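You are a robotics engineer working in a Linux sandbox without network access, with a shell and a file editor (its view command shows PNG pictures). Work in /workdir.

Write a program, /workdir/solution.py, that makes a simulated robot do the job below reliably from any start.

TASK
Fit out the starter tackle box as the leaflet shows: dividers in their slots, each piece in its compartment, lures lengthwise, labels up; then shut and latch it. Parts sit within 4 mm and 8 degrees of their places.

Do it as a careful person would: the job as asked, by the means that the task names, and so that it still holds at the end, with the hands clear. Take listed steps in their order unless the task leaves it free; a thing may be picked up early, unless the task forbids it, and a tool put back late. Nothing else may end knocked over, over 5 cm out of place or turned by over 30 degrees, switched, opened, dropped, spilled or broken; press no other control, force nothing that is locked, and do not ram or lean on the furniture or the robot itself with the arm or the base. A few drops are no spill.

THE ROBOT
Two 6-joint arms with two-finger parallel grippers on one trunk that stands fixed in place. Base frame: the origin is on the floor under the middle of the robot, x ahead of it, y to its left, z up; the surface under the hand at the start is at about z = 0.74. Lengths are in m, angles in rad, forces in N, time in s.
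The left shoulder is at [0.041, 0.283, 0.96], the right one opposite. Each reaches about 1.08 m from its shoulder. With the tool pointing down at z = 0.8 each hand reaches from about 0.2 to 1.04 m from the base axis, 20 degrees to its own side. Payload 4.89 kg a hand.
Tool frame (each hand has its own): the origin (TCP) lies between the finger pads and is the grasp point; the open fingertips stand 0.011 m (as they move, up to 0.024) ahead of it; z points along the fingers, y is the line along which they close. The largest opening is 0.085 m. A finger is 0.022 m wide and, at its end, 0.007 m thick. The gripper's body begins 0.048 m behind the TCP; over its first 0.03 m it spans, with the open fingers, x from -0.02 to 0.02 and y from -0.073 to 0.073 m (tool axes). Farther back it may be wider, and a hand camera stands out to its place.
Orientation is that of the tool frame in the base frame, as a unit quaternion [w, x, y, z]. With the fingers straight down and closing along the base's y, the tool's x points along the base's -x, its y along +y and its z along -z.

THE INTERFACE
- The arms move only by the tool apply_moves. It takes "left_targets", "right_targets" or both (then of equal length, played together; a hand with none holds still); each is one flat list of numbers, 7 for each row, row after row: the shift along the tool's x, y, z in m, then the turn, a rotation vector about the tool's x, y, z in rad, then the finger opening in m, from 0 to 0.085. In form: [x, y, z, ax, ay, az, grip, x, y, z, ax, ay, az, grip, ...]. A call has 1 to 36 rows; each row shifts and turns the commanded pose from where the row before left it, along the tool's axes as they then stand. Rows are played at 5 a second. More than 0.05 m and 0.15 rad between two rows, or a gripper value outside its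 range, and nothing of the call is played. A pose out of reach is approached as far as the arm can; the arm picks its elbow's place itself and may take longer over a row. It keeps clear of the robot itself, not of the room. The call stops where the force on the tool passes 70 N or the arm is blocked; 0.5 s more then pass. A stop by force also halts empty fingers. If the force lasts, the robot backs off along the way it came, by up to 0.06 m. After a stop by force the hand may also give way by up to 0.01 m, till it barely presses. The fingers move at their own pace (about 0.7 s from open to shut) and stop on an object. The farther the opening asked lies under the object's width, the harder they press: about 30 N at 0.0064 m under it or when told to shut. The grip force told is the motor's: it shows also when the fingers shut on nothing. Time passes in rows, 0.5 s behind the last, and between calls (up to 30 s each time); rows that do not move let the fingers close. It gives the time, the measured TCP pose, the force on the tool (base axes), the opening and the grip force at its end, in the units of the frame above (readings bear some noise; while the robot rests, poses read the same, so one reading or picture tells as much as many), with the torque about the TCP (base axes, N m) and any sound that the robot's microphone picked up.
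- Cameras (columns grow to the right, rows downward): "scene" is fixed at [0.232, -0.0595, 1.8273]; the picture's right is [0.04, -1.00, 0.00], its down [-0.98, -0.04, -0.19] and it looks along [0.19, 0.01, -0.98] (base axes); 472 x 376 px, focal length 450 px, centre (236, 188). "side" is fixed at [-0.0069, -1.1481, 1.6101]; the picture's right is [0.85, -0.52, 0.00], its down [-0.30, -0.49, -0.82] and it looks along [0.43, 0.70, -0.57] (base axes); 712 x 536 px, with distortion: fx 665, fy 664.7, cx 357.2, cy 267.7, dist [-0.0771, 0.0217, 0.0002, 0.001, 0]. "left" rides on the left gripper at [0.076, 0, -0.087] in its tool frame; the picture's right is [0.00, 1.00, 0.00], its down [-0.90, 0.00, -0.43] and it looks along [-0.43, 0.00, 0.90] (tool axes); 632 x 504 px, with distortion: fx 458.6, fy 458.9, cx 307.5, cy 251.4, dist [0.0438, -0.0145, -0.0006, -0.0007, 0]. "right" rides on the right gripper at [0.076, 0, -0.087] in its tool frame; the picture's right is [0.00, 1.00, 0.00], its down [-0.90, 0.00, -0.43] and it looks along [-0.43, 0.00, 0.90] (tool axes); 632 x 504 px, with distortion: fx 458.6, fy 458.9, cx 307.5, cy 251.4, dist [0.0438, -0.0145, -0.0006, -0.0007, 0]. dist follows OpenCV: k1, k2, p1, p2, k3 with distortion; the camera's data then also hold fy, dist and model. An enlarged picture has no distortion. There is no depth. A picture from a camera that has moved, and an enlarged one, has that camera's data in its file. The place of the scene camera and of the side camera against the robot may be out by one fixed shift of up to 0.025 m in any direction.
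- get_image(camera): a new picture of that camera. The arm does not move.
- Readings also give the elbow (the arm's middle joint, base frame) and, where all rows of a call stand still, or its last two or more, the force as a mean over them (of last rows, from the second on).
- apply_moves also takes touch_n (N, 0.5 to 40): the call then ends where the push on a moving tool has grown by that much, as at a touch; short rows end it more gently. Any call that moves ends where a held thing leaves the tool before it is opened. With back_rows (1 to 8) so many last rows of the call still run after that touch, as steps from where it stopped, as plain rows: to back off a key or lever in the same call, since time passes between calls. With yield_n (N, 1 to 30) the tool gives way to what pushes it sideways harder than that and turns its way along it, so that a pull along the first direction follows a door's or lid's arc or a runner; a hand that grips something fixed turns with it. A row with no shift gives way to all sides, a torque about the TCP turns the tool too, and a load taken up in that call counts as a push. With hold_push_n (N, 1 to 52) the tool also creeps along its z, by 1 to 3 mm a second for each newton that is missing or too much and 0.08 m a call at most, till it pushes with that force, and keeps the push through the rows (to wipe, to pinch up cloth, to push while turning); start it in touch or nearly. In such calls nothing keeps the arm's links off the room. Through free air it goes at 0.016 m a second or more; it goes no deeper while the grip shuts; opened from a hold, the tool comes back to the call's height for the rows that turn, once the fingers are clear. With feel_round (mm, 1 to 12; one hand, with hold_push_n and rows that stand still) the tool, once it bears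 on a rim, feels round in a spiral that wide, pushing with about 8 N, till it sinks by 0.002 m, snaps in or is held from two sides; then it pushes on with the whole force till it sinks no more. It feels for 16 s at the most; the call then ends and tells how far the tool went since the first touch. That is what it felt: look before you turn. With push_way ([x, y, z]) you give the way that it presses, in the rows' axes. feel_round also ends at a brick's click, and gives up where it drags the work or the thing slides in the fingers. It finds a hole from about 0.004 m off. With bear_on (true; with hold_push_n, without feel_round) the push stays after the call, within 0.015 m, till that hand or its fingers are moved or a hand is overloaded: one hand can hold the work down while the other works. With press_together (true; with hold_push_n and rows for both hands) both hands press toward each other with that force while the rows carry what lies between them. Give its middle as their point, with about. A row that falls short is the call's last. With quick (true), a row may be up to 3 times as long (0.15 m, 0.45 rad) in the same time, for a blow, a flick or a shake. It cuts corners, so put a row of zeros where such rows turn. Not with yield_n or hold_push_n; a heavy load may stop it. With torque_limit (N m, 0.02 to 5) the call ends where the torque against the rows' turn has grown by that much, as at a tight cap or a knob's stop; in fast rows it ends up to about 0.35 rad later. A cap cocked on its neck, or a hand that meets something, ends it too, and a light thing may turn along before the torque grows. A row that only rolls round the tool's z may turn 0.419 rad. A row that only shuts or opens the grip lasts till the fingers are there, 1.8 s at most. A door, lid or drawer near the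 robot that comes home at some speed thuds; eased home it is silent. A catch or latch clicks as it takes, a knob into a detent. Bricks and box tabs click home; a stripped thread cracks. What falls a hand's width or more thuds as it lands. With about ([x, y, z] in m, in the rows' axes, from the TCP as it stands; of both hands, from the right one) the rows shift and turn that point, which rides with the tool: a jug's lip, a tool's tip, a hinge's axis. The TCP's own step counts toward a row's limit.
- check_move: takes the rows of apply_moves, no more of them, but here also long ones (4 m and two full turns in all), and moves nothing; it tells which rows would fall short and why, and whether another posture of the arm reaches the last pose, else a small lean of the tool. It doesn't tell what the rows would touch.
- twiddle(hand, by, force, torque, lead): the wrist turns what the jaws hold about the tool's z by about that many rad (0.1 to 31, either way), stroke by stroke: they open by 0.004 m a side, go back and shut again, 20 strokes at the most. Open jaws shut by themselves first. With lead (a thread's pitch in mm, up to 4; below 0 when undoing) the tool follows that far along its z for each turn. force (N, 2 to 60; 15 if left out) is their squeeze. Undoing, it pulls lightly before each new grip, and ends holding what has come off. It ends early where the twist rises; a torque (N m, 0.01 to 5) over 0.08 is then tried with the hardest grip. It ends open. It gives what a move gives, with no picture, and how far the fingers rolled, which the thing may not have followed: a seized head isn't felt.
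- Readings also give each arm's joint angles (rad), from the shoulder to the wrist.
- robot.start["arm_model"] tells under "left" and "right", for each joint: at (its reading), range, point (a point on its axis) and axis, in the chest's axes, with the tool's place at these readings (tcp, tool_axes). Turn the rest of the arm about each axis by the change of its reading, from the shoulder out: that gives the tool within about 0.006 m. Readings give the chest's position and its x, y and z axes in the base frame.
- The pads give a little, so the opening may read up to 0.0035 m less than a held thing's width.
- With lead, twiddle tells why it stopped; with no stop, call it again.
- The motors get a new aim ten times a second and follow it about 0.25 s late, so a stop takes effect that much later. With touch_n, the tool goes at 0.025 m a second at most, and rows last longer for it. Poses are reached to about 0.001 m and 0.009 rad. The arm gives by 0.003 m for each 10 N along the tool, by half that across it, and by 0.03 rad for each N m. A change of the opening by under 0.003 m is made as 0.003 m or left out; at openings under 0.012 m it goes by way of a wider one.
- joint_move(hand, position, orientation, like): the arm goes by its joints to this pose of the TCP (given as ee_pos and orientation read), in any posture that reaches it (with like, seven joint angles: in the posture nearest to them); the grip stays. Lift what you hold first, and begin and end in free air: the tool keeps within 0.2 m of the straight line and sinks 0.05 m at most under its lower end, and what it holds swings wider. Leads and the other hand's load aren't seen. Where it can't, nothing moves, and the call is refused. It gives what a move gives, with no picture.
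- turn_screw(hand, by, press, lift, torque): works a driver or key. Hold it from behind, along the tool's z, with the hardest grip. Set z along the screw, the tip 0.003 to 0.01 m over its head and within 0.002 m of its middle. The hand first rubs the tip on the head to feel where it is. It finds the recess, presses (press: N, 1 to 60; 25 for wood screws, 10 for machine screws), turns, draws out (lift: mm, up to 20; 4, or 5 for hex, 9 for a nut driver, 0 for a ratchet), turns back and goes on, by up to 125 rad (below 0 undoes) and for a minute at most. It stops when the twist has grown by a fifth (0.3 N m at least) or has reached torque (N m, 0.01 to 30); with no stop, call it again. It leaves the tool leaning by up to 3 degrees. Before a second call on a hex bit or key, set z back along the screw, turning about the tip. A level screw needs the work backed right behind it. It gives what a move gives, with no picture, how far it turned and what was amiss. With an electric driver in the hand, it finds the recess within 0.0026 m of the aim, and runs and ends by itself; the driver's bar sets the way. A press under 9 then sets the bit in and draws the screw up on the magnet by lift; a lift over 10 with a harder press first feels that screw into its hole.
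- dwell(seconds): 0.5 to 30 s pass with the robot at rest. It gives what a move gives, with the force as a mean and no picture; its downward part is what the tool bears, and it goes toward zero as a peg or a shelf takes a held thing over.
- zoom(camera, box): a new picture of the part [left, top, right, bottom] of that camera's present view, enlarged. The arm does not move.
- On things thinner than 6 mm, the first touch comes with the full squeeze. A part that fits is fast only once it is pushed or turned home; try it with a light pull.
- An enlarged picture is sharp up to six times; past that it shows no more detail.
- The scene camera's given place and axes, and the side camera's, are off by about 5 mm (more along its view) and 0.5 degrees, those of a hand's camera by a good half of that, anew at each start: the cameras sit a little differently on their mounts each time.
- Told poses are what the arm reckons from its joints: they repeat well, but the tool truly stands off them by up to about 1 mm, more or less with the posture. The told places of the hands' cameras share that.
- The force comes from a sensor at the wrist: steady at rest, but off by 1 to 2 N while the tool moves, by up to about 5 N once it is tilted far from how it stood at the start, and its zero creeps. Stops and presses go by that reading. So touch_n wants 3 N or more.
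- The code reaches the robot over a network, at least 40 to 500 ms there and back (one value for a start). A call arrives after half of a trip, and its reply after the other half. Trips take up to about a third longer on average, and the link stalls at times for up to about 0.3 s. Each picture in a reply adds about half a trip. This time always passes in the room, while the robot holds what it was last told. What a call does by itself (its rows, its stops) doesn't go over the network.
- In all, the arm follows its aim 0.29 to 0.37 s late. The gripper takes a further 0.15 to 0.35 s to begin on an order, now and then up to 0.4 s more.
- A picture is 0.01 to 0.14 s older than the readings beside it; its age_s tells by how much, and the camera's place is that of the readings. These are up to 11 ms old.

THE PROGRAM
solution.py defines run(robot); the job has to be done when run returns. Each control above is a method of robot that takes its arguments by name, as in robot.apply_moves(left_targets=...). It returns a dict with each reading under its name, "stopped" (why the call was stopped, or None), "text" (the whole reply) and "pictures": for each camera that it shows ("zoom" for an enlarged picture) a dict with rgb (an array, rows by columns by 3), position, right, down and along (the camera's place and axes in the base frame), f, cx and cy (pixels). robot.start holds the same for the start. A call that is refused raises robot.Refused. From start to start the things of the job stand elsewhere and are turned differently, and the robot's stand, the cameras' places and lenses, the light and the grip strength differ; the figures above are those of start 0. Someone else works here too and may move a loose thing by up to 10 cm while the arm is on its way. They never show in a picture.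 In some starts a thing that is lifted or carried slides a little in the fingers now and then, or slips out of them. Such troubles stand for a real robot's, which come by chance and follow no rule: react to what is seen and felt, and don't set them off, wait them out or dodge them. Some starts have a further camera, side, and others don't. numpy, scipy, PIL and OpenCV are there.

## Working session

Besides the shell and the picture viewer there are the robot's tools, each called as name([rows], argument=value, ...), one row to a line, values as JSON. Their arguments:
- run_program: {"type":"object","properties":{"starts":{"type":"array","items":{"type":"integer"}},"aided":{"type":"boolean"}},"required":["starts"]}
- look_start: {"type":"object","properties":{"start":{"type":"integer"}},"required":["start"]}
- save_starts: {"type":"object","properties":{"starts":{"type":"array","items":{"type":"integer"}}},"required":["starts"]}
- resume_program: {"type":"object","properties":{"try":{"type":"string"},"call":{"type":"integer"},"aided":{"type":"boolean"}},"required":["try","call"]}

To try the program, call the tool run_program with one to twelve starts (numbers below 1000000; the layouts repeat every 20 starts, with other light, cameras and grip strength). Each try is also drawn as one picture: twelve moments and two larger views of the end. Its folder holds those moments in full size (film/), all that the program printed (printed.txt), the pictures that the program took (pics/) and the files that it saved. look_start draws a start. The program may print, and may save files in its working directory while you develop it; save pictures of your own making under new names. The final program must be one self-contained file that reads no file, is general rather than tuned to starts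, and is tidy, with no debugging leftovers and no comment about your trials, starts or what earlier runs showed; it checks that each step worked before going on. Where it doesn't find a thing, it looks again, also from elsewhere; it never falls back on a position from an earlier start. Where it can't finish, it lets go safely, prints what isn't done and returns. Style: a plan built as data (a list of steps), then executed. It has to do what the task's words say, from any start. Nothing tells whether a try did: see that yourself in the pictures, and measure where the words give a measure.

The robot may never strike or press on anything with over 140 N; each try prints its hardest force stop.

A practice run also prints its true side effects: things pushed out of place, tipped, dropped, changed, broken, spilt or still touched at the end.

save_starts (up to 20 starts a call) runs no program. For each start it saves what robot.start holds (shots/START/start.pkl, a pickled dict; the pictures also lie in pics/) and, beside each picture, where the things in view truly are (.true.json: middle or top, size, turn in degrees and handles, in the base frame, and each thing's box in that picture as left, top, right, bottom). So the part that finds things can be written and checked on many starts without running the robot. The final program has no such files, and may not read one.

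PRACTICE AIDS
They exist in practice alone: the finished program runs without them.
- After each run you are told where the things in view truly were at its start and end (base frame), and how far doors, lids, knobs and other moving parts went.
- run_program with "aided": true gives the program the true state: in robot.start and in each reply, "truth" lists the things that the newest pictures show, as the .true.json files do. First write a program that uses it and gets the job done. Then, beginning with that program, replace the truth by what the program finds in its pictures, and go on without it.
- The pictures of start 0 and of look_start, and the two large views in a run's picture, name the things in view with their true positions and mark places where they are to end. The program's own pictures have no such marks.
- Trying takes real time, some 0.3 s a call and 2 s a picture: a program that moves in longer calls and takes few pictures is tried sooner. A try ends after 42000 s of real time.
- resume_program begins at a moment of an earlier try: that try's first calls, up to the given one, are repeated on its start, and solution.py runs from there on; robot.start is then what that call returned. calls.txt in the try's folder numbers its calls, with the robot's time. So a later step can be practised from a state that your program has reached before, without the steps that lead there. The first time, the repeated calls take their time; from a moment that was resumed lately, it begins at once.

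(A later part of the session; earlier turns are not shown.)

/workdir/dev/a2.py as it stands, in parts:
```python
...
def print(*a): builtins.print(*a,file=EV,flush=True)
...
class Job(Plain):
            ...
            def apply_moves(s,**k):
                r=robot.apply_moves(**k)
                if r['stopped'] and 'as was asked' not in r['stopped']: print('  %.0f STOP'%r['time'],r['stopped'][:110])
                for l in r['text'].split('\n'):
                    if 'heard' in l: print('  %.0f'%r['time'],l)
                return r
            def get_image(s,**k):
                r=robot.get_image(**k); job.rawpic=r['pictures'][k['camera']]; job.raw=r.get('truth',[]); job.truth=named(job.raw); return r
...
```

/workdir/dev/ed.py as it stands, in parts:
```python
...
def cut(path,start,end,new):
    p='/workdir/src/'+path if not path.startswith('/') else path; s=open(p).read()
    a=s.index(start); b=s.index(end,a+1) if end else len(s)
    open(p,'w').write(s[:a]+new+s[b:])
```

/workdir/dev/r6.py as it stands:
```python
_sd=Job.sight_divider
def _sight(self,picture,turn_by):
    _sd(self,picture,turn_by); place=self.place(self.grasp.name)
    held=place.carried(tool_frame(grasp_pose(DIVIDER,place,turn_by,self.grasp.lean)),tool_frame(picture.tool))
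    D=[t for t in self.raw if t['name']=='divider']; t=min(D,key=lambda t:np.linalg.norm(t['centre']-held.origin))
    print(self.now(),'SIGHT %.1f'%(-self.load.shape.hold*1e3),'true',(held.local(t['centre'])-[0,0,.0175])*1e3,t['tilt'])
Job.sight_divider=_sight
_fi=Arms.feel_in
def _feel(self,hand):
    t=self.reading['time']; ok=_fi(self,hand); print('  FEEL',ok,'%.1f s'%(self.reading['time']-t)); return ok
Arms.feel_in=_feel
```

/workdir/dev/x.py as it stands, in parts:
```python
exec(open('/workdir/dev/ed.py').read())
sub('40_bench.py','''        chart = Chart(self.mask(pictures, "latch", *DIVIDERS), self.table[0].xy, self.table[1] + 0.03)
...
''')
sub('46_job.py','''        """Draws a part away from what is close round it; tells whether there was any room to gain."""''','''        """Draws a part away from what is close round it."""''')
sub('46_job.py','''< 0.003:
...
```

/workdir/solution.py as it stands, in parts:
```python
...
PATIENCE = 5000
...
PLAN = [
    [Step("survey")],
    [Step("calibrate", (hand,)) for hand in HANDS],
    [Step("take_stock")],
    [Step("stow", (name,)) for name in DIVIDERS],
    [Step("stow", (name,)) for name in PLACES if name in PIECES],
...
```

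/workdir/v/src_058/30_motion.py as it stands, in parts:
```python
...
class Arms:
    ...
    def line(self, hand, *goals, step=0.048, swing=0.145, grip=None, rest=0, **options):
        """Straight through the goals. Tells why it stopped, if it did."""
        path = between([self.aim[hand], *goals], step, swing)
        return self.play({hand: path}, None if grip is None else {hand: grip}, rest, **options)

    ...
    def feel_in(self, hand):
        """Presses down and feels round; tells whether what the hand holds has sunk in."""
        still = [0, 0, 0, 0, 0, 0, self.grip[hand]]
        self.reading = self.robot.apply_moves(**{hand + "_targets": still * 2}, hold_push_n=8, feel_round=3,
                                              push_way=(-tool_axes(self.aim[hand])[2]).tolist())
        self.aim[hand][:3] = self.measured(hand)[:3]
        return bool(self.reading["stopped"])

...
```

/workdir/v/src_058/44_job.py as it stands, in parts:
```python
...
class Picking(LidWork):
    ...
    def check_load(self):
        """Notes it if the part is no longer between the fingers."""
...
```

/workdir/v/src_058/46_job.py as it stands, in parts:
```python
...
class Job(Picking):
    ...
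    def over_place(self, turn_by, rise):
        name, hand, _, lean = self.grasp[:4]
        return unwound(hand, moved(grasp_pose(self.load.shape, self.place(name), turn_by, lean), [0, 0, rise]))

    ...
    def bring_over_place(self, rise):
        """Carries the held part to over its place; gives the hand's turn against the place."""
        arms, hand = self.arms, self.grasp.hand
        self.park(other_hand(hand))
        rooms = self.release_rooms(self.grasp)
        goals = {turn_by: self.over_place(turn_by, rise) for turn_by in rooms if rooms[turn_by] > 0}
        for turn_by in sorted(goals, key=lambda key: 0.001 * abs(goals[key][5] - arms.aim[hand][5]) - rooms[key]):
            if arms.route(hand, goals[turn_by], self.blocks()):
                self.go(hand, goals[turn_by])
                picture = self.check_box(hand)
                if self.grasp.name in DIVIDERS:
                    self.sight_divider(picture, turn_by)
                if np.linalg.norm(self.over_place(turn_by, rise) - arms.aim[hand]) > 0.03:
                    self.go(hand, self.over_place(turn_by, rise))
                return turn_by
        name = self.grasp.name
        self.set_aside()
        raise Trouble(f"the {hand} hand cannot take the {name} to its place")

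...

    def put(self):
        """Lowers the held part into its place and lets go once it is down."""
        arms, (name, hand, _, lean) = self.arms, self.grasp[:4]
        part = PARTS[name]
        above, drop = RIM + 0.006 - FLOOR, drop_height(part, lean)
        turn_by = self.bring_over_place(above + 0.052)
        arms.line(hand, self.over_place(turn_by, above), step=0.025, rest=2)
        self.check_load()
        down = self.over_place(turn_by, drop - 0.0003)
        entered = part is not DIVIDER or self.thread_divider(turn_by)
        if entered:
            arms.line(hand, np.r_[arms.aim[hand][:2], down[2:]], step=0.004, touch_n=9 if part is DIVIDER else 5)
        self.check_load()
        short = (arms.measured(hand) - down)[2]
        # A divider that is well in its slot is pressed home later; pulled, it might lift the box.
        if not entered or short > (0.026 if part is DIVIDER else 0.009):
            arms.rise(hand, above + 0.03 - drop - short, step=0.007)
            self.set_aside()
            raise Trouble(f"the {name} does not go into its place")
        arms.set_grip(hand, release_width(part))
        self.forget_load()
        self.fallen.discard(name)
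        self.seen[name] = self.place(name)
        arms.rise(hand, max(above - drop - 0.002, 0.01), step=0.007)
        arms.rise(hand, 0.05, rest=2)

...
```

```bash
cd /workdir; for d in runs/058*; do echo "== $d"; grep -v " > \| pick \| lift \|seen 15\| touch -\?0\.\|BOX True 2\.\|STOP stopped in row 2" $d/events.txt | cut -c1-150; done
```

```text
== runs/058_start262
  98 SIGHT 0.4 true [ 0.3 -0.2  0.2] 0
  119 touch 1.1
  149 SIGHT 0.8 true [1.2 0.  1.3] 0
  194 SIGHT 1.0 true [ 1.7 -0.   0.1] 0
  238 SIGHT 0.8 true [ 1.1 -0.4  0.8] 0
  260 touch 1.2
  283 SIGHT -0.6 true [-0.9  0.1  0.7] 0
  305 touch 1.0
  335 SIGHT 1.8 true [2.5 0.  1.7] 0
The box is fitted out, shut and latched.
== runs/058_start265
  103 SIGHT 1.8 true [ 1.6  0.8 -0.3] 0
  150 SIGHT 0.6 true [-0.   0.1  0.2] 0
  196 SIGHT 2.0 true [1.8 0.  0.4] 0
  277 SIGHT 1.2 true [ 0.2  0.3 -0.8] 0
  363 SIGHT 1.8 true [ 1.7 -0.4 -0.6] 0
  448 SIGHT -1.0 true [-1.3 -0.6 -0.3] 0
The box is fitted out, shut and latched.
== runs/058_start274
  108 SIGHT -1.8 true [-1.8 -0.6  0.1] 0
  165 SIGHT -1.6 true [-1.3 -0.1 -0.2] 0
  217 BOX False 0.0 check_box
  220 SIGHT 0.8 true [ 0.3  0.2 -0.1] 8
  302 SIGHT 1.0 true [1.2 0.1 0. ] 0
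  389 SIGHT 1.8 true [ 2.6  0.  -1.3] 0
  470 SIGHT -0.4 true [ 0.4 -0.4 -0.2] 0
The box is fitted out, shut and latched.
== runs/058_start286
  102 SIGHT 0.2 true [ 0.1 -0.5 -0.1] 0
  151 SIGHT -0.8 true [-0.3  0.1  0.3] 0
  197 SIGHT 1.2 true [ 1.2 -0.4  0.2] 0
  274 SIGHT 1.4 true [1.  0.5 0.3] 0
  352 SIGHT 0.8 true [0.4 0.3 0.2] 0
  429 SIGHT 2.2 true [ 2.   0.1 -0.1] 0
The box is fitted out, shut and latched.
== runs/058_start295
  96 SIGHT -2.2 true [-1.7 -0.5 -0. ] 0
  116 touch 1.3
  slot error 1.2
  177 SIGHT 0.2 true [0.9 0.  0.2] 0
  196 touch 1.7
  253 SIGHT -0.8 true [-1.  -0.  -0.8] 0
  272 touch 1.7
  328 SIGHT 0.4 true [ 0.6 -0.2  0.2] 0
  347 touch 1.7
  slot error 1.2
  405 SIGHT 1.8 true [ 2.2 -0.5 -0.4] 0
  425 touch 1.7
  481 BOX True 4.0 check_box
  481 SIGHT -0.2 true [ 0.9  0.2 -0.3] 0
  502 touch 1.8
The box is fitted out, shut and latched.
== runs/058_start331
  85 SIGHT -1.2 true [-0.7 -0.9 -1. ] 0
  104 touch 2.5
  126 SIGHT 1.6 true [1.8 0.1 1.5] 0
  145 touch 1.1
  166 SIGHT -1.2 true [-0.3 -0.5  0.2] 0
  slot error 1.2
  206 SIGHT -0.4 true [ 0.7 -0.6 -0.5] 0
  slot error 1.2
  246 SIGHT -0.0 true [ 1.  -1.1 -1.3] 0
  285 SIGHT -1.8 true [-1.1 -0.5 -1.5] 0
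  304 touch 1.1
The box is fitted out, shut and latched.
== runs/058_start339
  88 SIGHT -1.4 true [-2.2  0.2  0.6] 0
  169 SIGHT 1.0 true [ 1.3 -0.1  0.1] 0
  244 SIGHT 2.2 true [ 1.9 -0.7  0.7] 0
  318 SIGHT 0.2 true [ 0.4 -0.2 -0.6] 0
  392 BOX True 3.4 check_box
  392 SIGHT 1.8 true [ 2.1 -0.2 -1. ] 0
  468 SIGHT 0.2 true [ 0.6 -0.3 -0.7] 1
  slot error 1.2
The box is fitted out, shut and latched.
== runs/058_start341
  101 SIGHT -1.8 true [-1.9 -0.4 -0.2] 0
  FEEL True 4.9 s
  158 SIGHT 0.2 true [ 0.9 -0.1 -1.1] 0
  234 SIGHT -0.2 true [-0.7 -0.4  0.1] 0
  311 BOX False 0.0 check_box
  313 SIGHT 1.0 true [ 0.6 -0.2  0. ] 8
  FEEL True 6.7 s
  332 BOX False 0.0 check_box
  402 SIGHT 1.8 true [ 1.8 -0.3 -0.5] 0
  FEEL True 4.2 s
  483 SIGHT 1.2 true [ 1.9 -0.4  1.1] 0
The box is fitted out, shut and latched.
== runs/058_start343
  116 SIGHT -1.6 true [-2.3 -0.1 -0.2] 0
  167 SIGHT 0.4 true [ 0.5 -0.4 -0.1] 0
  slot error 1.4
  220 SIGHT -1.2 true [-2.  -0.1  0.3] 0
  271 SIGHT -1.6 true [-0.6 -0.3 -2.6] 0
  FEEL True 4.5 s
  326 SIGHT -0.0 true [ 0.6  0.2 -1. ] 0
  376 SIGHT -1.0 true [-0.5 -0.1 -1.6] 0
  FEEL True 4.6 s
The box is fitted out, shut and latched.
== runs/058_start349
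  85 SIGHT 0.2 true [-0.1  0.3  0.3] 0
  FEEL True 4.2 s
  110 BOX False 0.0 shows_in_slot
  128 BOX False 0.0 check_box
  130 SIGHT -2.0 true [-1.  -0.1  1.1] 8
  143 BOX False 0.0 check_box
  153 touch 1.5
  157 BOX False 0.0 shows_in_slot
  175 SIGHT -1.0 true [-0.3 -0.1  2.9] 0
  214 BOX False 0.0 check_box
  215 SIGHT -1.4 true [-0.5  0.9  2. ] 8
  229 BOX False 0.0 check_box
  260 SIGHT -1.4 true [-0.7  0.5  0.2] 0
  299 SIGHT -1.4 true [-1.1 -0.2  0.8] 0
The box is fitted out, shut and latched.
```

```bash
cd /workdir && cp -r src v/src_058
cat dev/d3.py | tail -3; cat > dev/r8.py <<'E'
WHICH=['divider 1','divider 3','divider 5','divider 6']; PATIENCE=2200
E
cat src/*.py dev/a2.py dev/r6.py dev/d3.py dev/r8.py > solution.py; python -c "exec(open('solution.py').read()); print(len(PLAN))"
```

```text
    below=Frame(*at[:2],at[5]); self.lose(name,below.shifted(0,0,0,self.ground(below)),True); self.forget_load(); raise Trouble(f'dropped {name}')
Job.put=_dropping; WHICH=DIVIDERS
PLAN[4:]=[]; ROUNDS=1
```

run_program(starts=[281,290,262,268,349,331], aided=true)

```text
start 281: the program ran to its end; ended at 2284 s after 795 calls; force stops 0; side effects: none; picture: runs/059_start281/film.png
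truly, at the start (base frame, m): starter tackle box middle [0.661, -0.011, 0.76], turned 4.0 degrees; divider middle [0.554, 0.315, 0.762], turned -58.0 degrees; divider middle [0.572, 0.286, 0.762], turned -58.0 degrees; divider middle [0.59, 0.257, 0.762], turned -58.0 degrees; divider middle [0.608, 0.228, 0.762], turned -58.0 degrees; divider middle [0.626, 0.2, 0.762], turned -58.0 degrees; divider middle [0.644, 0.171, 0.762], turned -58.0 degrees; leader spool middle [0.5, 0.012, 0.749], turned 80.0 degrees; popper middle [0.391, -0.331, 0.749], turned 132.0 degrees; split shot tin middle [0.377, 0.074, 0.75], turned -130.0 degrees; bead jar middle [0.322, 0.194, 0.754], turned 3.0 degrees; bobber middle [0.624, -0.285, 0.756], turned 32.0 degrees; crankbait middle [0.394, -0.024, 0.748], turned 174.0 degrees; crankbait middle [0.492, -0.069, 0.748], turned -112.0 degrees; cannonball sinker middle [0.528, -0.388, 0.753], turned 5.0 degrees; hook tin middle [0.427, 0.2, 0.75], turned 143.0 degrees
truly, at the end (base frame, m): starter tackle box middle [0.665, -0.011, 0.76], turned 5.0 degrees; divider middle [0.606, 0.046, 0.761], turned 5.0 degrees; divider middle [0.715, 0.055, 0.761], turned -175.0 degrees; divider middle [0.61, -0.015, 0.761], turned 5.0 degrees; divider middle [0.683, -0.01, 0.761], turned -175.0 degrees; divider middle [0.578, 0.038, 0.756], turned -175.0 degrees; divider middle [0.644, 0.17, 0.762], turned -58.0 degrees; leader spool middle [0.5, 0.012, 0.749], turned 80.0 degrees; popper middle [0.391, -0.331, 0.749], turned 132.0 degrees; split shot tin middle [0.377, 0.074, 0.75], turned -130.0 degrees; bead jar middle [0.322, 0.194, 0.754], turned 3.0 degrees; bobber middle [0.624, -0.285, 0.756], turned 32.0 degrees; crankbait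 middle [0.394, -0.024, 0.748], turned 174.0 degrees; crankbait middle [0.492, -0.069, 0.748], turned -112.0 degrees; cannonball sinker middle [0.528, -0.388, 0.753], turned 5.0 degrees; hook tin middle [0.427, 0.2, 0.75], turned 143.0 degrees

start 290: the program ran to its end; ended at 2306 s after 937 calls; force stops 0; side effects: none; picture: runs/059_start290/film.png
truly, at the start (base frame, m): starter tackle box middle [0.54, 0.023, 0.76], turned -167.0 degrees; divider middle [0.63, 0.355, 0.762], turned -90.0 degrees; divider middle [0.63, 0.321, 0.762], turned -90.0 degrees; divider middle [0.63, 0.287, 0.762], turned -90.0 degrees; divider middle [0.63, 0.253, 0.762], turned -90.0 degrees; divider middle [0.63, 0.219, 0.762], turned -90.0 degrees; divider middle [0.63, 0.185, 0.762], turned -90.0 degrees; leader spool middle [0.795, 0.145, 0.749], turned -46.0 degrees; popper middle [0.55, -0.15, 0.749], turned 166.0 degrees; split shot tin middle [0.473, 0.236, 0.75], turned 141.0 degrees; bead jar middle [0.731, 0.425, 0.754], turned 80.0 degrees; bobber middle [0.507, -0.385, 0.756], turned 35.0 degrees; crankbait middle [0.57, -0.319, 0.748], turned -26.0 degrees; crankbait middle [0.731, -0.332, 0.748], turned -15.0 degrees; cannonball sinker middle [0.689, -0.127, 0.753], turned -4.0 degrees; hook tin middle [0.721, 0.343, 0.75], turned 103.0 degrees
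truly, at the end (base frame, m): starter tackle box middle [0.553, 0.013, 0.76], turned -165.0 degrees; divider middle [0.622, -0.033, 0.761], turned 15.0 degrees; divider middle [0.515, -0.06, 0.761], turned -165.0 degrees; divider middle [0.607, 0.027, 0.761], turned -165.0 degrees; divider middle [0.536, 0.008, 0.761], turned -165.0 degrees; divider middle [0.555, 0.077, 0.761], turned 15.0 degrees; divider middle [0.536, 0.07, 0.758], turned -79.0 degrees; leader spool middle [0.795, 0.145, 0.749], turned -46.0 degrees; popper middle [0.55, -0.15, 0.749], turned 166.0 degrees; split shot tin middle [0.473, 0.236, 0.75], turned 141.0 degrees; bead jar middle [0.731, 0.425, 0.754], turned 80.0 degrees; bobber middle [0.507, -0.385, 0.756], turned 35.0 degrees; crankbait middle [0.57, -0.319, 0.748], turned -26.0 degrees; crankbait middle [0.731, -0.332, 0.748], turned -15.0 degrees; cannonball sinker middle [0.689, -0.127, 0.753], turned -4.0 degrees; hook tin middle [0.721, 0.343, 0.75], turned 103.0 degrees

start 262: the program ran to its end; ended at 795 s after 343 calls; force stops 0; side effects: none; picture: runs/059_start262/film.png
truly, at the start (base frame, m): starter tackle box middle [0.63, -0.043, 0.76], turned 149.0 degrees; divider middle [0.607, 0.323, 0.762], turned -67.0 degrees; divider middle [0.62, 0.292, 0.762], turned -67.0 degrees; divider middle [0.633, 0.26, 0.762], turned -67.0 degrees; divider middle [0.646, 0.229, 0.762], turned -67.0 degrees; divider middle [0.659, 0.198, 0.762], turned -67.0 degrees; divider middle [0.673, 0.166, 0.762], turned -67.0 degrees; leader spool middle [0.505, 0.289, 0.749], turned 148.0 degrees; popper middle [0.424, -0.368, 0.749], turned 89.0 degrees; split shot tin middle [0.476, 0.15, 0.75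], turned 20.0 degrees; bead jar middle [0.439, -0.015, 0.754], turned 52.0 degrees; bobber middle [0.623, -0.246, 0.756], turned -64.0 degrees; crankbait middle [0.792, -0.301, 0.748], turned 79.0 degrees; crankbait middle [0.622, -0.455, 0.748], turned -119.0 degrees; cannonball sinker middle [0.502, -0.281, 0.753], turned -169.0 degrees; hook tin middle [0.858, 0.213, 0.75], turned 55.0 degrees
truly, at the end (base frame, m): starter tackle box middle [0.631, -0.043, 0.76], turned 148.0 degrees; divider middle [0.645, -0.125, 0.761], turned -32.0 degrees; divider middle [0.552, -0.067, 0.761], turned -32.0 degrees; divider middle [0.678, -0.072, 0.761], turned -32.0 degrees; divider middle [0.616, -0.034, 0.761], turned -32.0 degrees; divider middle [0.677, -0.001, 0.761], turned 148.0 degrees; divider middle [0.616, 0.038, 0.761], turned -32.0 degrees; leader spool middle [0.505, 0.289, 0.749], turned 148.0 degrees; popper middle [0.424, -0.368, 0.749], turned 89.0 degrees; split shot tin middle [0.476, 0.15, 0.75], turned 20.0 degrees; bead jar middle [0.439, -0.015, 0.754], turned 52.0 degrees; bobber middle [0.623, -0.246, 0.756], turned -64.0 degrees; crankbait middle [0.792, -0.301, 0.748], turned 79.0 degrees; crankbait middle [0.622, -0.455, 0.748], turned -119.0 degrees; cannonball sinker middle [0.502, -0.281, 0.753], turned -169.0 degrees; hook tin middle [0.858, 0.213, 0.75], turned 55.0 degrees

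start 268: the program ran to its end; ended at 1405 s after 533 calls; force stops 0; side effects: none; picture: runs/059_start268/film.png
truly, at the start (base frame, m): starter tackle box middle [0.436, 0.058, 0.76], turned -106.0 degrees; divider middle [0.571, 0.398, 0.762], turned -90.0 degrees; divider middle [0.571, 0.364, 0.762], turned -90.0 degrees; divider middle [0.571, 0.33, 0.762], turned -90.0 degrees; divider middle [0.571, 0.296, 0.762], turned -90.0 degrees; divider middle [0.571, 0.262, 0.762], turned -90.0 degrees; divider middle [0.571, 0.228, 0.762], turned -90.0 degrees; leader spool middle [0.417, 0.328, 0.749], turned 39.0 degrees; popper middle [0.517, -0.164, 0.749], turned 17.0 degrees; split shot tin middle [0.738, 0.303, 0.75], turned 121.0 degrees; bead jar middle [0.679, 0.431, 0.754], turned -138.0 degrees; bobber middle [0.338, -0.154, 0.756], turned 75.0 degrees; crankbait middle [0.726, -0.023, 0.748], turned -175.0 degrees; crankbait middle [0.432, -0.325, 0.748], turned 137.0 degrees; cannonball sinker middle [0.602, -0.34, 0.753], turned -78.0 degrees; hook tin middle [0.565, 0.508, 0.75], turned -136.0 degrees
truly, at the end (base frame, m): starter tackle box middle [0.445, 0.067, 0.76], turned -106.0 degrees; divider middle [0.518, 0.103, 0.761], turned -106.0 degrees; divider middle [0.488, -0.003, 0.761], turned -106.0 degrees; divider middle [0.459, 0.12, 0.761], turned -106.0 degrees; divider middle [0.44, 0.049, 0.761], turned -106.0 degrees; divider middle [0.391, 0.101, 0.761], turned 74.0 degrees; divider middle [0.371, 0.03, 0.761], turned 74.0 degrees; leader spool middle [0.417, 0.328, 0.749], turned 39.0 degrees; popper middle [0.517, -0.164, 0.749], turned 17.0 degrees; split shot tin middle [0.738, 0.303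, 0.75], turned 121.0 degrees; bead jar middle [0.679, 0.431, 0.754], turned -138.0 degrees; bobber middle [0.338, -0.154, 0.756], turned 75.0 degrees; crankbait middle [0.726, -0.023, 0.748], turned -175.0 degrees; crankbait middle [0.432, -0.325, 0.748], turned 137.0 degrees; cannonball sinker middle [0.602, -0.34, 0.753], turned -78.0 degrees; hook tin middle [0.565, 0.508, 0.75], turned -136.0 degrees

start 349: the program ran to its end; ended at 1369 s after 592 calls; force stops 1, the hardest at 70 N; side effects: none; picture: runs/059_start349/film.png
truly, at the start (base frame, m): starter tackle box middle [0.553, -0.103, 0.76], turned 63.0 degrees; divider middle [0.67, 0.251, 0.762], turned -68.0 degrees; divider middle [0.683, 0.22, 0.762], turned -68.0 degrees; divider middle [0.696, 0.188, 0.762], turned -68.0 degrees; divider middle [0.708, 0.157, 0.762], turned -68.0 degrees; divider middle [0.721, 0.125, 0.762], turned -68.0 degrees; divider middle [0.734, 0.094, 0.762], turned -68.0 degrees; leader spool middle [0.464, 0.223, 0.749], turned 125.0 degrees; popper middle [0.405, -0.389, 0.749], turned -81.0 degrees; split shot tin middle [0.544, 0.175, 0.75], turned 144.0 degrees; bead jar middle [0.494, 0.089, 0.754], turned -70.0 degrees; bobber middle [0.431, -0.282, 0.756], turned 37.0 degrees; crankbait middle [0.481, -0.4, 0.748], turned 86.0 degrees; crankbait middle [0.431, -0.483, 0.748], turned 168.0 degrees; cannonball sinker middle [0.714, -0.46, 0.753], turned -6.0 degrees; hook tin middle [0.549, 0.287, 0.75], turned -43.0 degrees
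truly, at the end (base frame, m): starter tackle box middle [0.551, -0.102, 0.76], turned 60.0 degrees; divider middle [0.459, -0.139, 0.745], turned -30.0 degrees; divider middle [0.527, -0.024, 0.761], turned -120.0 degrees; divider middle [0.523, -0.149, 0.761], turned -120.0 degrees; divider middle [0.56, -0.087, 0.761], turned -120.0 degrees; divider middle [0.595, -0.148, 0.761], turned -120.0 degrees; divider middle [0.632, -0.086, 0.761], turned 60.0 degrees; leader spool middle [0.464, 0.223, 0.749], turned 125.0 degrees; popper middle [0.405, -0.389, 0.749], turned -81.0 degrees; split shot tin middle [0.544, 0.175, 0.75], turned 144.0 degrees; bead jar middle [0.494, 0.089, 0.754], turned -70.0 degrees; bobber middle [0.431, -0.282, 0.756], turned 37.0 degrees; crankbait middle [0.481, -0.4, 0.748], turned 86.0 degrees; crankbait middle [0.431, -0.483, 0.748], turned 168.0 degrees; cannonball sinker middle [0.714, -0.46, 0.753], turned -6.0 degrees; hook tin middle [0.549, 0.287, 0.75], turned -43.0 degrees

start 331: the program ran to its end; ended at 1475 s after 626 calls; force stops 1, the hardest at 70 N; side effects: none; picture: runs/059_start331/film.png
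truly, at the start (base frame, m): starter tackle box middle [0.67, -0.047, 0.76], turned -108.0 degrees; divider middle [0.732, 0.353, 0.762], turned -99.0 degrees; divider middle [0.726, 0.319, 0.762], turned -99.0 degrees; divider middle [0.721, 0.286, 0.762], turned -99.0 degrees; divider middle [0.715, 0.252, 0.762], turned -99.0 degrees; divider middle [0.71, 0.219, 0.762], turned -99.0 degrees; divider middle [0.704, 0.185, 0.762], turned -99.0 degrees; leader spool middle [0.95, 0.263, 0.749], turned 123.0 degrees; popper middle [0.543, -0.254, 0.749], turned -86.0 degrees; split shot tin middle [0.61, 0.319, 0.75], turned -12.0 degrees; bead jar middle [0.483, 0.129, 0.754], turned 79.0 degrees; bobber middle [0.66, -0.385, 0.756], turned 149.0 degrees; crankbait middle [0.555, -0.403, 0.748], turned -92.0 degrees; crankbait middle [0.858, -0.283, 0.748], turned 105.0 degrees; cannonball sinker middle [0.682, -0.258, 0.753], turned 165.0 degrees; hook tin middle [0.564, 0.408, 0.75], turned -51.0 degrees
truly, at the end (base frame, m): starter tackle box middle [0.673, -0.043, 0.76], turned -108.0 degrees; divider middle [0.748, -0.009, 0.761], turned -108.0 degrees; divider middle [0.714, -0.115, 0.761], turned -108.0 degrees; divider middle [0.69, 0.009, 0.761], turned 72.0 degrees; divider middle [0.668, -0.061, 0.761], turned -108.0 degrees; divider middle [0.621, -0.008, 0.761], turned 73.0 degrees; divider middle [0.598, -0.077, 0.762], turned 72.0 degrees; leader spool middle [0.95, 0.263, 0.749], turned 123.0 degrees; popper middle [0.543, -0.254, 0.749], turned -86.0 degrees; split shot tin middle [0.61, 0.319, 0.75], turned -12.0 degrees; bead jar middle [0.483, 0.129, 0.754], turned 79.0 degrees; bobber middle [0.66, -0.385, 0.756], turned 149.0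 degrees; crankbait middle [0.555, -0.403, 0.748], turned -92.0 degrees; crankbait middle [0.858, -0.283, 0.748], turned 105.0 degrees; cannonball sinker middle [0.682, -0.258, 0.753], turned 165.0 degrees; hook tin middle [0.564, 0.408, 0.75], turned -51.0 degrees
```

```bash
cd /workdir; for d in runs/059*; do echo "== $d"; grep "DROP\|^stow\|^take\|^make\|^draw\|Not done\|The box\|Error\|pick .* plate\|drag\|FEEL False" $d/events.txt | grep -v ": dropped\|taken up anew" | cut -c1-130; done
```

```text
== runs/059_start262
  106 DROP divider 1 box [-19.1   2.    5. ] tilt 90 yaw 86 from [-14.8   6.7 138.2]
  128 pick right plate 0 lean 0  room 3.1
stow divider 1: the fingers missed the divider 1
  186 pick right plate 0 lean 0  room 3.2
  362 DROP divider 3 box [-29.2 -62.9   5. ] tilt 90 yaw -89 from [-14.9 -48.9 137.4]
  384 pick right plate 2 lean 0  room 4.0
  449 pick left plate 0 lean 0  room 20.0
  608 DROP divider 5 box [-22.9 -58.3   5. ] tilt 90 yaw -89 from [  1.6 -87.2 137.9]
  630 pick right plate 0 lean 0.15  room 4.7
  746 DROP divider 6 box [ 55.9 -61.8  21. ] tilt 0 yaw 180 from [ 54.8 -61.  141.7]
The box is fitted out, shut and latched.
== runs/059_start268
  108 DROP divider 1 box [-105.7    4.9   33. ] tilt 90 yaw 0 from [-106.3   56.9  137.9]
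  130 drag divider 1 [47.  -3.6  0. ] 0
stow divider 1: the divider 1 had to be drawn clear
  199 drag divider 1 [31.8 -1.9  0. ] -0
stow divider 1: the divider 1 had to be drawn clear
  272 pick left plate 0 lean 0  room 6.0
  430 DROP divider 3 box [-62.1  -4.5  33. ] tilt 90 yaw 0 from [-62.4   1.6 141. ]
  452 drag divider 3 [6.  3.4 0. ] 1
stow divider 3: the divider 3 had to be drawn clear
  509 pick left plate 0 lean 0  room 17.5
  FEEL False 17.6 s
stow divider 3: the divider 3 does not go into its place
  770 DROP divider 5 box [-69.2 -69.7   5. ] tilt 90 yaw 92 from [-45.4 -44.6 138.7]
  792 drag divider 5 [27.7  8.3  0. ] -0
stow divider 5: the divider 5 had to be drawn clear
  864 pick left plate 0 lean 0  room 10.5
  973 DROP divider 6 box [-16.    3.1   5. ] tilt 90 yaw -131 from [ -0.3 -30.  136.6]
  995 drag divider 6 [ 8.9 -1.6  0. ] 4
stow divider 6: the divider 6 had to be drawn clear
make room round the divider 6: there is none to gain
  1142 drag divider 6 [16.7  9.5  0. ] 0
  1196 pick left plate 0 lean 0  room 5.4
stow divider 6: a divider had to come out for the divider 6
The box is fitted out, shut and latched.
== runs/059_start281
  122 DROP divider 1 box [-55.4  62.   22. ] tilt 0 yaw -0 from [-54.8  61.  244.6]
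  FEEL False 17.6 s
stow divider 1: the divider 1 does not go into its place
  509 DROP divider 3 box [-78.5   3.6   5. ] tilt 90 yaw -89 from [-71.9  15.4 144.3]
  533 drag divider 3 [35.8 -6.   0. ] -3
stow divider 3: the divider 3 had to be drawn clear
  616 pick right plate 0 lean 0  room 7.6
  865 DROP divider 5 box [-82.   54.2  16. ] tilt 90 yaw -179 from [-57.8  44.1 183.3]
stow divider 5: the divider 5 is nowhere to be seen
stow divider 5: the fingers missed the divider 5
  1428 pick left plate 0 lean 0  room 1.5
stow divider 5: the fingers missed the divider 5
stow divider 5: the divider 5 is nowhere to be seen
  1888 drag divider 5 [12.4 -6.4  0. ] 33
stow divider 5: the divider 5 had to be drawn clear
stow divider 5: the fingers missed the divider 5
  2264 drag divider 5 [18.   4.5  0. ] 3
make room round the divider 5: no fingertip can get onto the divider 5
stow divider 5: a divider had to come out for the divider 5
Not done: stow divider 5, stow divider 6
== runs/059_start290
  110 DROP divider 1 box [-79.3 -62.    5. ] tilt 90 yaw 91 from [-90.4 -55.7 134.3]
  129 drag divider 1 [3.6 0.5 0. ] -1
stow divider 1: the divider 1 had to be drawn clear
make room round the divider 1: there is none to gain
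  200 pick left plate 1 lean 0  room -0.7
  278 pick right plate 0 lean 0  room 13.6
stow divider 1: the divider 1 does not stand in its slot
  586 DROP divider 3 box [-64.8 -63.8  18. ] tilt 90 yaw 93 from [-80.3 -74.6 134.6]
  605 pick left plate 1 lean 0  room 7.6
stow divider 3: the fingers missed the divider 3
  658 pick left plate 1 lean 0.35  room 2.6
  850 pick right plate 0 lean 0  room 5.3
  1006 DROP divider 5 box [-20.4 -54.9   5. ] tilt 90 yaw -89 from [-21.2 -64.2 141.1]
  1027 pick left plate 0 lean 0  room 8.1
  FEEL False 19.4 s
stow divider 5: the divider 5 does not go into its place
  1233 DROP divider 6 box [ 12.2 -60.9  22. ] tilt 91 yaw 70 from [ 14.6 -79.  136.5]
  1252 pick left plate 1 lean 0  room 1.7
stow divider 6: the fingers missed the divider 6
  1305 pick left plate 1 lean -0.15  room 0.9
stow divider 6: the fingers missed the divider 6
stow divider 6: the divider 6 is nowhere to be seen
stow divider 6: the divider 6 is nowhere to be seen
stow divider 6: the divider 6 is nowhere to be seen
stow divider 6: the divider 6 is nowhere to be seen
Not done: stow divider 6
== runs/059_start331
  91 DROP divider 1 box [-16.2  62.1   5. ] tilt 90 yaw -93 from [-58.5  59.6 141.4]
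  111 drag divider 1 [-3.9 19.4  0. ] 1
make room round the divider 1: no fingertip can get onto the divider 1
stow divider 1: no hand can take the divider 1 where it seems to be
  170 pick right plate 0 lean 0  room 10.9
stow divider 1: the fingers missed the divider 1
  224 pick left plate 0 lean 0  room 12.2
  FEEL False 19.3 s
stow divider 2: the divider 2 does not go into its place
  444 DROP divider 3 box [-68.2 -10.3  32. ] tilt 90 yaw 2 from [-70.4  -3.  140.4]
  463 drag divider 3 [-17.7  10.7   0. ] -2
stow divider 3: the divider 3 had to be drawn clear
  512 drag divider 3 [35.5  5.9  0. ] -5
stow divider 3: the divider 3 had to be drawn clear
  578 pick left plate 0 lean 0  room 3.7
  FEEL False 19.3 s
stow divider 4: the divider 4 does not go into its place
  803 DROP divider 5 box [-84.9 -67.   33. ] tilt 90 yaw 0 from [-84.9 -55.8 135.5]
  822 drag divider 5 [30.5  8.2  0. ] -1
stow divider 5: the divider 5 had to be drawn clear
  875 pick left plate 0 lean 0  room 2.9
stow divider 5: the fingers missed the divider 5
  920 pick right plate 0 lean 0  room 2.9
  1023 DROP divider 6 box [-25.3 -78.   41. ] tilt 90 yaw 90 from [-19.8 -55.3 135.6]
stow divider 6: the divider 6 is nowhere to be seen
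  1395 pick left plate 0 lean -0.35  room 5.1
The box is fitted out, shut and latched.
== runs/059_start349
  91 DROP divider 1 box [-67.6  62.5  19. ] tilt 90 yaw 82 from [-50.8  61.  141.5]
  111 pick right plate 1 lean 0  room 5.5
stow divider 1: the fingers missed the divider 1
  159 pick right plate 1 lean 0  room 7.2
stow divider 1: the fingers missed the divider 1
  211 drag divider 1 [6.3 0.2 0. ] -1
make room round the divider 1: no fingertip can get onto the divider 1
  227 pick left plate 1 lean 0  room 5.3
stow divider 1: the fingers missed the divider 1
make room round the divider 1: there is none to gain
  262 pick left plate 1 lean 0  room -0.4
stow divider 1: the fingers missed the divider 1
make room round the divider 1: there is none to gain
  308 pick right plate 1 lean 0.15  room -0.6
stow divider 1: the fingers missed the divider 1
make room round the divider 1: there is none to gain
  357 pick right plate 1 lean -0.15  room 0.3
stow divider 1: the fingers missed the divider 1
make room round the divider 1: there is none to gain
  411 pick right plate 1 lean 0.15  room -1.3
stow divider 1: the fingers missed the divider 1
make room round the divider 1: there is none to gain
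  468 pick left plate 1 lean -0.15  room -0.3
stow divider 1: the fingers missed the divider 1
  576 DROP divider 3 box [-77.1  58.9   5. ] tilt 90 yaw -91 from [ 67.9   1.8 134.3]
  576 DROP divider 3 box [69.4 33.  41. ] tilt 91 yaw 89 from [ 67.9   1.8 134.3]
  595 pick right plate 2 lean 0  room 9.9
  650 pick right plate 0 lean 0  room 18.3
  785 DROP divider 5 box [-78.   60.5   5. ] tilt 90 yaw -89 from [ 76.3 -54.4 134.4]
  785 DROP divider 5 box [53.5  1.3 23. ] tilt 65 yaw 75 from [ 76.3 -54.4 134.4]
  804 pick right plate 1 lean -0.15  room 2.0
  941 DROP divider 6 box [-77.6  60.5   5. ] tilt 90 yaw -89 from [ 57.5 -61.  141.4]
  941 DROP divider 6 box [ 59.5 -60.   18. ] tilt 90 yaw -90 from [ 57.5 -61.  141.4]
  960 pick right plate 1 lean 0.35  room 5.3
stow divider 6: the fingers missed the divider 6
  1015 pick right plate 1 lean 0  room 7.4
stow divider 6: the fingers missed the divider 6
make room round the divider 6: there is none to gain
  1065 pick right plate 1 lean 0  room 7.7
stow divider 6: the fingers missed the divider 6
make room round the divider 6: there is none to gain
  1117 pick left plate 1 lean 0  room 7.2
stow divider 6: the fingers missed the divider 6
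  1168 drag divider 6 [ 7.3 11.1  0. ] 7
stow divider 6: the divider 6 had to be drawn clear
  1230 pick right plate 1 lean -0.35  room 6.0
  1295 pick right plate 0 lean 0  room 20.0
Not done: stow divider 1
```

```bash
cd /workdir; for d in runs/059*; do echo "== $d"; grep -B4 -A5 "FEEL False" $d/events.txt | cut -c1-170; done; for d in runs/059_start349 runs/059_start331; do echo "== $d"; grep -B4 -A4 "STOP.*\(70\|force on the tool\|blocked\)" $d/events.txt | cut -c1-200; done
```

```text
== runs/059_start262
== runs/059_start268
  held: before [0. 0. 0.] after [ 6.1  1.5 -0.2] turn [1.6 1.2 1.7]
  inhand [ 7.9  0.  26.5] tilt 132 tool 48
  570 BOX True 5.5 check_box
  570 SIGHT 0.0 true [-8.1  0.3 -1. ] 180
  FEEL False 17.6 s
  595 set aside
  639 all divider 3 [-0.4  0.9  0.2] tilt 12 true 167 box [195.5 268.5  23.2] divider
stow divider 3: the divider 3 does not go into its place
  639 pick right divider 0 lean 0  room 20.0
  659 lift divider 3 True 0.1 N
== runs/059_start281
stow divider 1: the divider 1 has to be taken up anew
  205 pick right divider 0 lean 0  room 20.0
  233 lift divider 1 True 0.8 N
  240 SIGHT -4.0 true [  0.7  -0.4 -11.2] 1
  FEEL False 17.6 s
  267 set aside
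  297 all divider 1 [ 0.5 -0.7 -1. ] tilt 1 true 0 box [-257.7  -99.1   17. ] divider
stow divider 1: the divider 1 does not go into its place
  297 pick right divider 0 lean 0  room 20.0
  326 lift divider 1 True 1.1 N
== runs/059_start290
  1056 hand over
  held: before [ 0.   0.7 -0.7] after [ 0.4 -0.6  0.7] turn [ 2.4 -0.9  0.8]
  inhand [-0.6  0.  24.8] tilt 48 tool 48
  1086 SIGHT 1.4 true [ 0.9 -0.5  1.4] 0
  FEEL False 19.4 s
  1114 set aside
  1146 all divider 5 [ 0.1 -0.4  0.2] tilt 0 true 0 box [199.1 222.4  17.2] divider
stow divider 5: the divider 5 does not go into its place
  1146 pick right divider 0 lean 0  room 16.4
  1170 lift divider 5 True 0.3 N
== runs/059_start331
301 > stow divider 2
  301 pick left divider 0 lean 0  room 14.0
  315 lift divider 2 True 0.4 N
  321 SIGHT 1.0 true [ 1.  -0.4  0.4] 0
  FEEL False 19.3 s
  348 set aside
  374 all divider 2 [ 0.1  0.6 -1.3] tilt 1 true 0 box [-186.9 -160.5   15.7] divider
stow divider 2: the divider 2 does not go into its place
  374 pick left divider 0 lean 0  room 20.0
  396 lift divider 2 True 1.1 N
--
663 > stow divider 4
  663 pick left divider 0 lean 0  room 14.0
  678 lift divider 4 True 0.3 N
  684 SIGHT -0.8 true [-0.3 -0.5 -0.7] 0
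  FEEL False 19.3 s
  710 set aside
  736 all divider 4 [-0.5  1.  -1. ] tilt 0 true 0 box [-186.  -159.8   16. ] divider
stow divider 4: the divider 4 does not go into its place
  736 pick left divider 0 lean 0  room 20.0
  756 lift divider 4 True 0.6 N
== runs/059_start349
== runs/059_start349
  1262 set aside
  1295 all divider 6 [ 0.5 -1.2  0. ] tilt 90 true 90 box [ 187.3 -143.4    1. ] plate
stow divider 6: the divider 6 has to be taken up anew
  1295 pick right plate 0 lean 0  room 20.0
  1313 STOP stopped in row 1 (right hand): the force on the tool passed its limit at 70 N (the readings are from after the
  1315 lift divider 6 True -0.2 N
  1317 hand over
  held: before [-1.   1.4 -0. ] after [-1.6 -0.7  0.6] turn [-2.2  0.  -0.7]
  inhand [ 2.1 -0.2 26.5] tilt 44 tool 44
== runs/059_start331
  756 lift divider 4 True 0.6 N
  761 BOX True 3.2 check_box
  761 SIGHT 0.6 true [ 0.5 -0.4  3.1] 0
  780 touch 0.8
  780 STOP stopped in row 1 (left hand): the force on the tool passed its limit at 70 N (the readings are from after the 
784 > stow divider 5
  784 pick left divider 0 lean 0  room 14.0
  795 lift divider 5 True 0.4 N
  803 DROP divider 5 box [-84.9 -67.   33. ] tilt 90 yaw 0 from [-84.9 -55.8 135.5]
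```

```bash
cd /workdir && for d in runs/059*; do echo "== $d"; grep "SIGHT\|FEEL" $d/events.txt | cut -c1-80 | tr '\n' '|' | sed 's/  */ /g'; echo; done
```

```text
== runs/059_start262
 253 SIGHT -0.6 true [-1.2 0.1 -1.4] 0| 306 SIGHT 1.0 true [ 1.9 -0.5 1.1] 0| 512 SIGHT -0.0 true [-1.3 0.2 -2.7] 0| 560 SIGHT -0.0 true [ 0.1 0.1 -1.2] 0| 692 SIGHT -3.8 true [-2.8 -1. 2.1] 179|
== runs/059_start268
 328 SIGHT -1.4 true [-1. 0.3 0.6] 180| 379 SIGHT 1.2 true [ 1.3 0.2 -0.6] 0| 570 SIGHT 0.0 true [-8.1 0.3 -1. ] 180| FEEL False 17.6 s| 667 SIGHT -0.8 true [ 1.4 0.1 -4.2] 179| 717 SIGHT -2.4 true [-2.6 0.8 0.3] 0| FEEL True 5.2 s| 920 SIGHT 1.4 true [ 1.9 -0.1 1.5] 180| 1316 SIGHT -0.6 true [ 0.9 -0.9 -2.5] 1| 1371 SIGHT 0.4 true [ 0.3 0.2 -0.6] 0| FEEL True 4.7 s|
== runs/059_start281
 240 SIGHT -4.0 true [ 0.7 -0.4 -11.2] 1| FEEL False 17.6 s| 334 SIGHT -0.4 true [ 0.4 -0.8 -0. ] 1| 417 SIGHT 1.6 true [ 0.5 -0.5 -1.9] 0| 682 SIGHT 0.4 true [ 0.3 -0. -0.1] 179| 772 SIGHT 0.6 true [-0.7 -0.3 -4.7] 1| FEEL True 4.6 s|
== runs/059_start290
 336 SIGHT 1.4 true [ 0.2 -0.9 0.8] 180| FEEL True 14.0 s| 490 SIGHT -0.0 true [-0.7 -0.9 -0.3] 179| 537 SIGHT -1.0 true [-1.9 -0.2 0.9] 0| 907 SIGHT 1.6 true [-0.2 -0.2 0.7] 179| FEEL True 8.9 s| 957 SIGHT 0.4 true [ 0.2 -0.4 -1.6] 0| 1086 SIGHT 1.4 true [ 0.9 -0.5 1.4] 0| FEEL False 19.4 s| 1176 SIGHT 0.6 true [0.5 0.1 0.3] 1|
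== runs/059_start331
 278 SIGHT -0.0 true [-0.5 -0.6 2. ] 1| 321 SIGHT 1.0 true [ 1. -0.4 0.4] 0| FEEL False 19.3 s| 401 SIGHT -1.0 true [-1.2 -0.8 1.4] 1| 640 SIGHT -3.2 true [-3.4 -0.3 -0.4] 1| 684 SIGHT -0.8 true [-0.3 -0.5 -0.7] 0| FEEL False 19.3 s| 761 SIGHT 0.6 true [ 0.5 -0.4 3.1] 0| 980 SIGHT 2.4 true [ 2.9 -0.2 -1.1] 180| 1449 SIGHT -1.4 true [-2.3 -0.4 2.7] 179|
== runs/059_start349
 531 SIGHT 0.8 true [2.2 0.4 2.8] 8| 700 SIGHT 0.6 true [ 0. -0.3 -1.6] 0| FEEL True 6.5 s| 744 SIGHT -0.4 true [ 0.2 -0.4 1.4] 0| 893 SIGHT -0.8 true [-0.6 -0.6 -0.1] 1| 1342 SIGHT 1.8 true [ 1.4 -0.4 -0.5] 1| FEEL True 5.4 s|
```

```bash
cd /workdir && awk '($2>318 && $2<350) || ($2>772 && $2<785)' runs/059_start331/calls.txt | cut -c1-150; grep "STOP.*70 N" runs/059_start331/events.txt; cat runs/059_start331/printed.txt | head
```

```text
141 318.2 s apply_moves
142 321.4 s apply_moves
143 321.5 s get_image
144 323.4 s apply_moves
145 325.9 s apply_moves
146 345.2 s apply_moves
147 348.1 s apply_moves
325 772.9 s apply_moves
326 773.0 s get_image
327 774.2 s apply_moves
328 775.3 s apply_moves
329 778.0 s apply_moves
330 779.6 s apply_moves
331 780.5 s apply_moves
332 783.8 s apply_moves
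333 783.9 s get_image
  780 STOP stopped in row 1 (left hand): the force on the tool passed its limit at 70 N (the readings are from after the 
```

```bash
cd /workdir && cat > solution.py <<'E'
import numpy as np
def show(r):
    print({k: r[k] for k in ("time", "left_ee_pos", "left_wrist_force", "left_moment", "left_finger_gap", "stopped")})
def run(robot):
    show(robot.start)
    r = robot.apply_moves(left_targets=[0, 0, 0, 0, 0, 0, 0.0] * 2, hold_push_n=8, feel_round=3, push_way=[0, 0, 1])
    show(r); print([l for l in r["text"].split("\n") if "since" in l])
    robot.get_image(camera="left")
    r = robot.apply_moves(left_targets=[0, 0, 0.004, 0, 0, 0, 0.0] * 5, touch_n=9)
    show(r)
E
```

```text
(no output)
```

resume_program(try="059_start331", call=145, aided=true)

```text
start 331: the program ran to its end; ended at 347 s after 3 calls; force stops 0; side effects: kit divider is still touched; picture: runs/060_start331/film.png
truly, at the start (base frame, m): starter tackle box middle [0.67, -0.047, 0.76], turned -108.0 degrees; divider middle [0.732, 0.353, 0.762], turned -99.0 degrees; divider middle [0.726, 0.319, 0.762], turned -99.0 degrees; divider middle [0.721, 0.286, 0.762], turned -99.0 degrees; divider middle [0.715, 0.252, 0.762], turned -99.0 degrees; divider middle [0.71, 0.219, 0.762], turned -99.0 degrees; divider middle [0.704, 0.185, 0.762], turned -99.0 degrees; leader spool middle [0.95, 0.263, 0.749], turned 123.0 degrees; popper middle [0.543, -0.254, 0.749], turned -86.0 degrees; split shot tin middle [0.61, 0.319, 0.75], turned -12.0 degrees; bead jar middle [0.483, 0.129, 0.754], turned 79.0 degrees; bobber middle [0.66, -0.385, 0.756], turned 149.0 degrees; crankbait middle [0.555, -0.403, 0.748], turned -92.0 degrees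; crankbait middle [0.858, -0.283, 0.748], turned 105.0 degrees; cannonball sinker middle [0.682, -0.258, 0.753], turned 165.0 degrees; hook tin middle [0.564, 0.408, 0.75], turned -51.0 degrees
truly, at the end (base frame, m): starter tackle box middle [0.671, -0.045, 0.76], turned -108.0 degrees; divider middle [0.746, -0.011, 0.761], turned -108.0 degrees; divider middle [0.712, -0.117, 0.762], turned -108.0 degrees; divider middle [0.721, 0.286, 0.762], turned -99.0 degrees; divider middle [0.715, 0.252, 0.762], turned -99.0 degrees; divider middle [0.71, 0.219, 0.762], turned -99.0 degrees; divider middle [0.704, 0.185, 0.762], turned -99.0 degrees; leader spool middle [0.95, 0.263, 0.749], turned 123.0 degrees; popper middle [0.543, -0.254, 0.749], turned -86.0 degrees; split shot tin middle [0.61, 0.319, 0.75], turned -12.0 degrees; bead jar middle [0.483, 0.129, 0.754], turned 79.0 degrees; bobber middle [0.66, -0.385, 0.756], turned 149.0 degrees; crankbait middle [0.555, -0.403, 0.748], turned -92.0 degrees; crankbait middle [0.858, -0.283, 0.748], turned 105.0 degrees; cannonball sinker middle [0.682, -0.258, 0.753], turned 165.0 degrees; hook tin middle [0.564, 0.408, 0.75], turned -51.0 degrees
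{'time': 325.9, 'left_ee_pos': [0.7084, -0.1157, 0.8214], 'left_wrist_force': [0.3, 0.5, -0.4], 'left_moment': [-0.07, 0.01, 0.0], 'left_finger_gap': 0.0025, 'stopped': "stopped in row 10 (left hand): the force on the tool changed by as much as was asked; the commanded pose now lies on the row's line, as far along as the tool got"}
{'time': 345.2, 'left_ee_pos': [0.7111, -0.1153, 0.7862], 'left_wrist_force': [-1.2, 2.9, 8.3], 'left_moment': [-0.08, -0.09, 0.09], 'left_finger_gap': 0.0025, 'stopped': None}
['the left tool went since the first touch: [0.003, 0.0007, -0.0009]']
{'time': 346.6, 'left_ee_pos': [0.7109, -0.1158, 0.7856], 'left_wrist_force': [-0.9, 2.2, 0.3], 'left_moment': [-0.17, -0.14, 0.0], 'left_finger_gap': 0.0025, 'stopped': "stopped in row 3 (left hand): the force on the tool changed by as much as was asked; the commanded pose now lies on the row's line, as far along as the tool got"}
```

```bash
cd /workdir && python - <<'E'
exec(open('dev/ed.py').read())
cut('46_job.py','''        arms, hand = self.arms, self.grasp.hand
        stopped = arms.line(hand, self.over_place(turn_by, 0.023)''','    def put(self):','''        arms, hand, threaded = self.arms, self.grasp.hand, self.over_place(turn_by, 0.023)
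        stopped = arms.line(hand, threaded, step=0.0015, touch_n=9)
        self.check_load()
        return not stopped or arms.feel_in(hand) or arms.aim[hand][2] < threaded[2] - 0.01

''')
E
cat > solution.py <<'E'
import numpy as np
def show(r):
    print({k: r[k] for k in ("time", "left_ee_pos", "left_orientation", "left_wrist_force", "left_moment", "left_finger_gap", "left_finger_force", "left_joint angles", "stopped")})
def run(robot):
    show(robot.start)
    robot.get_image(camera="left")
    r = robot.apply_moves(left_targets=[0, 0, -0.04, 0, 0, 0, 0.014])
    show(r)
    robot.get_image(camera="left")
E
```

```text
(no output)
```

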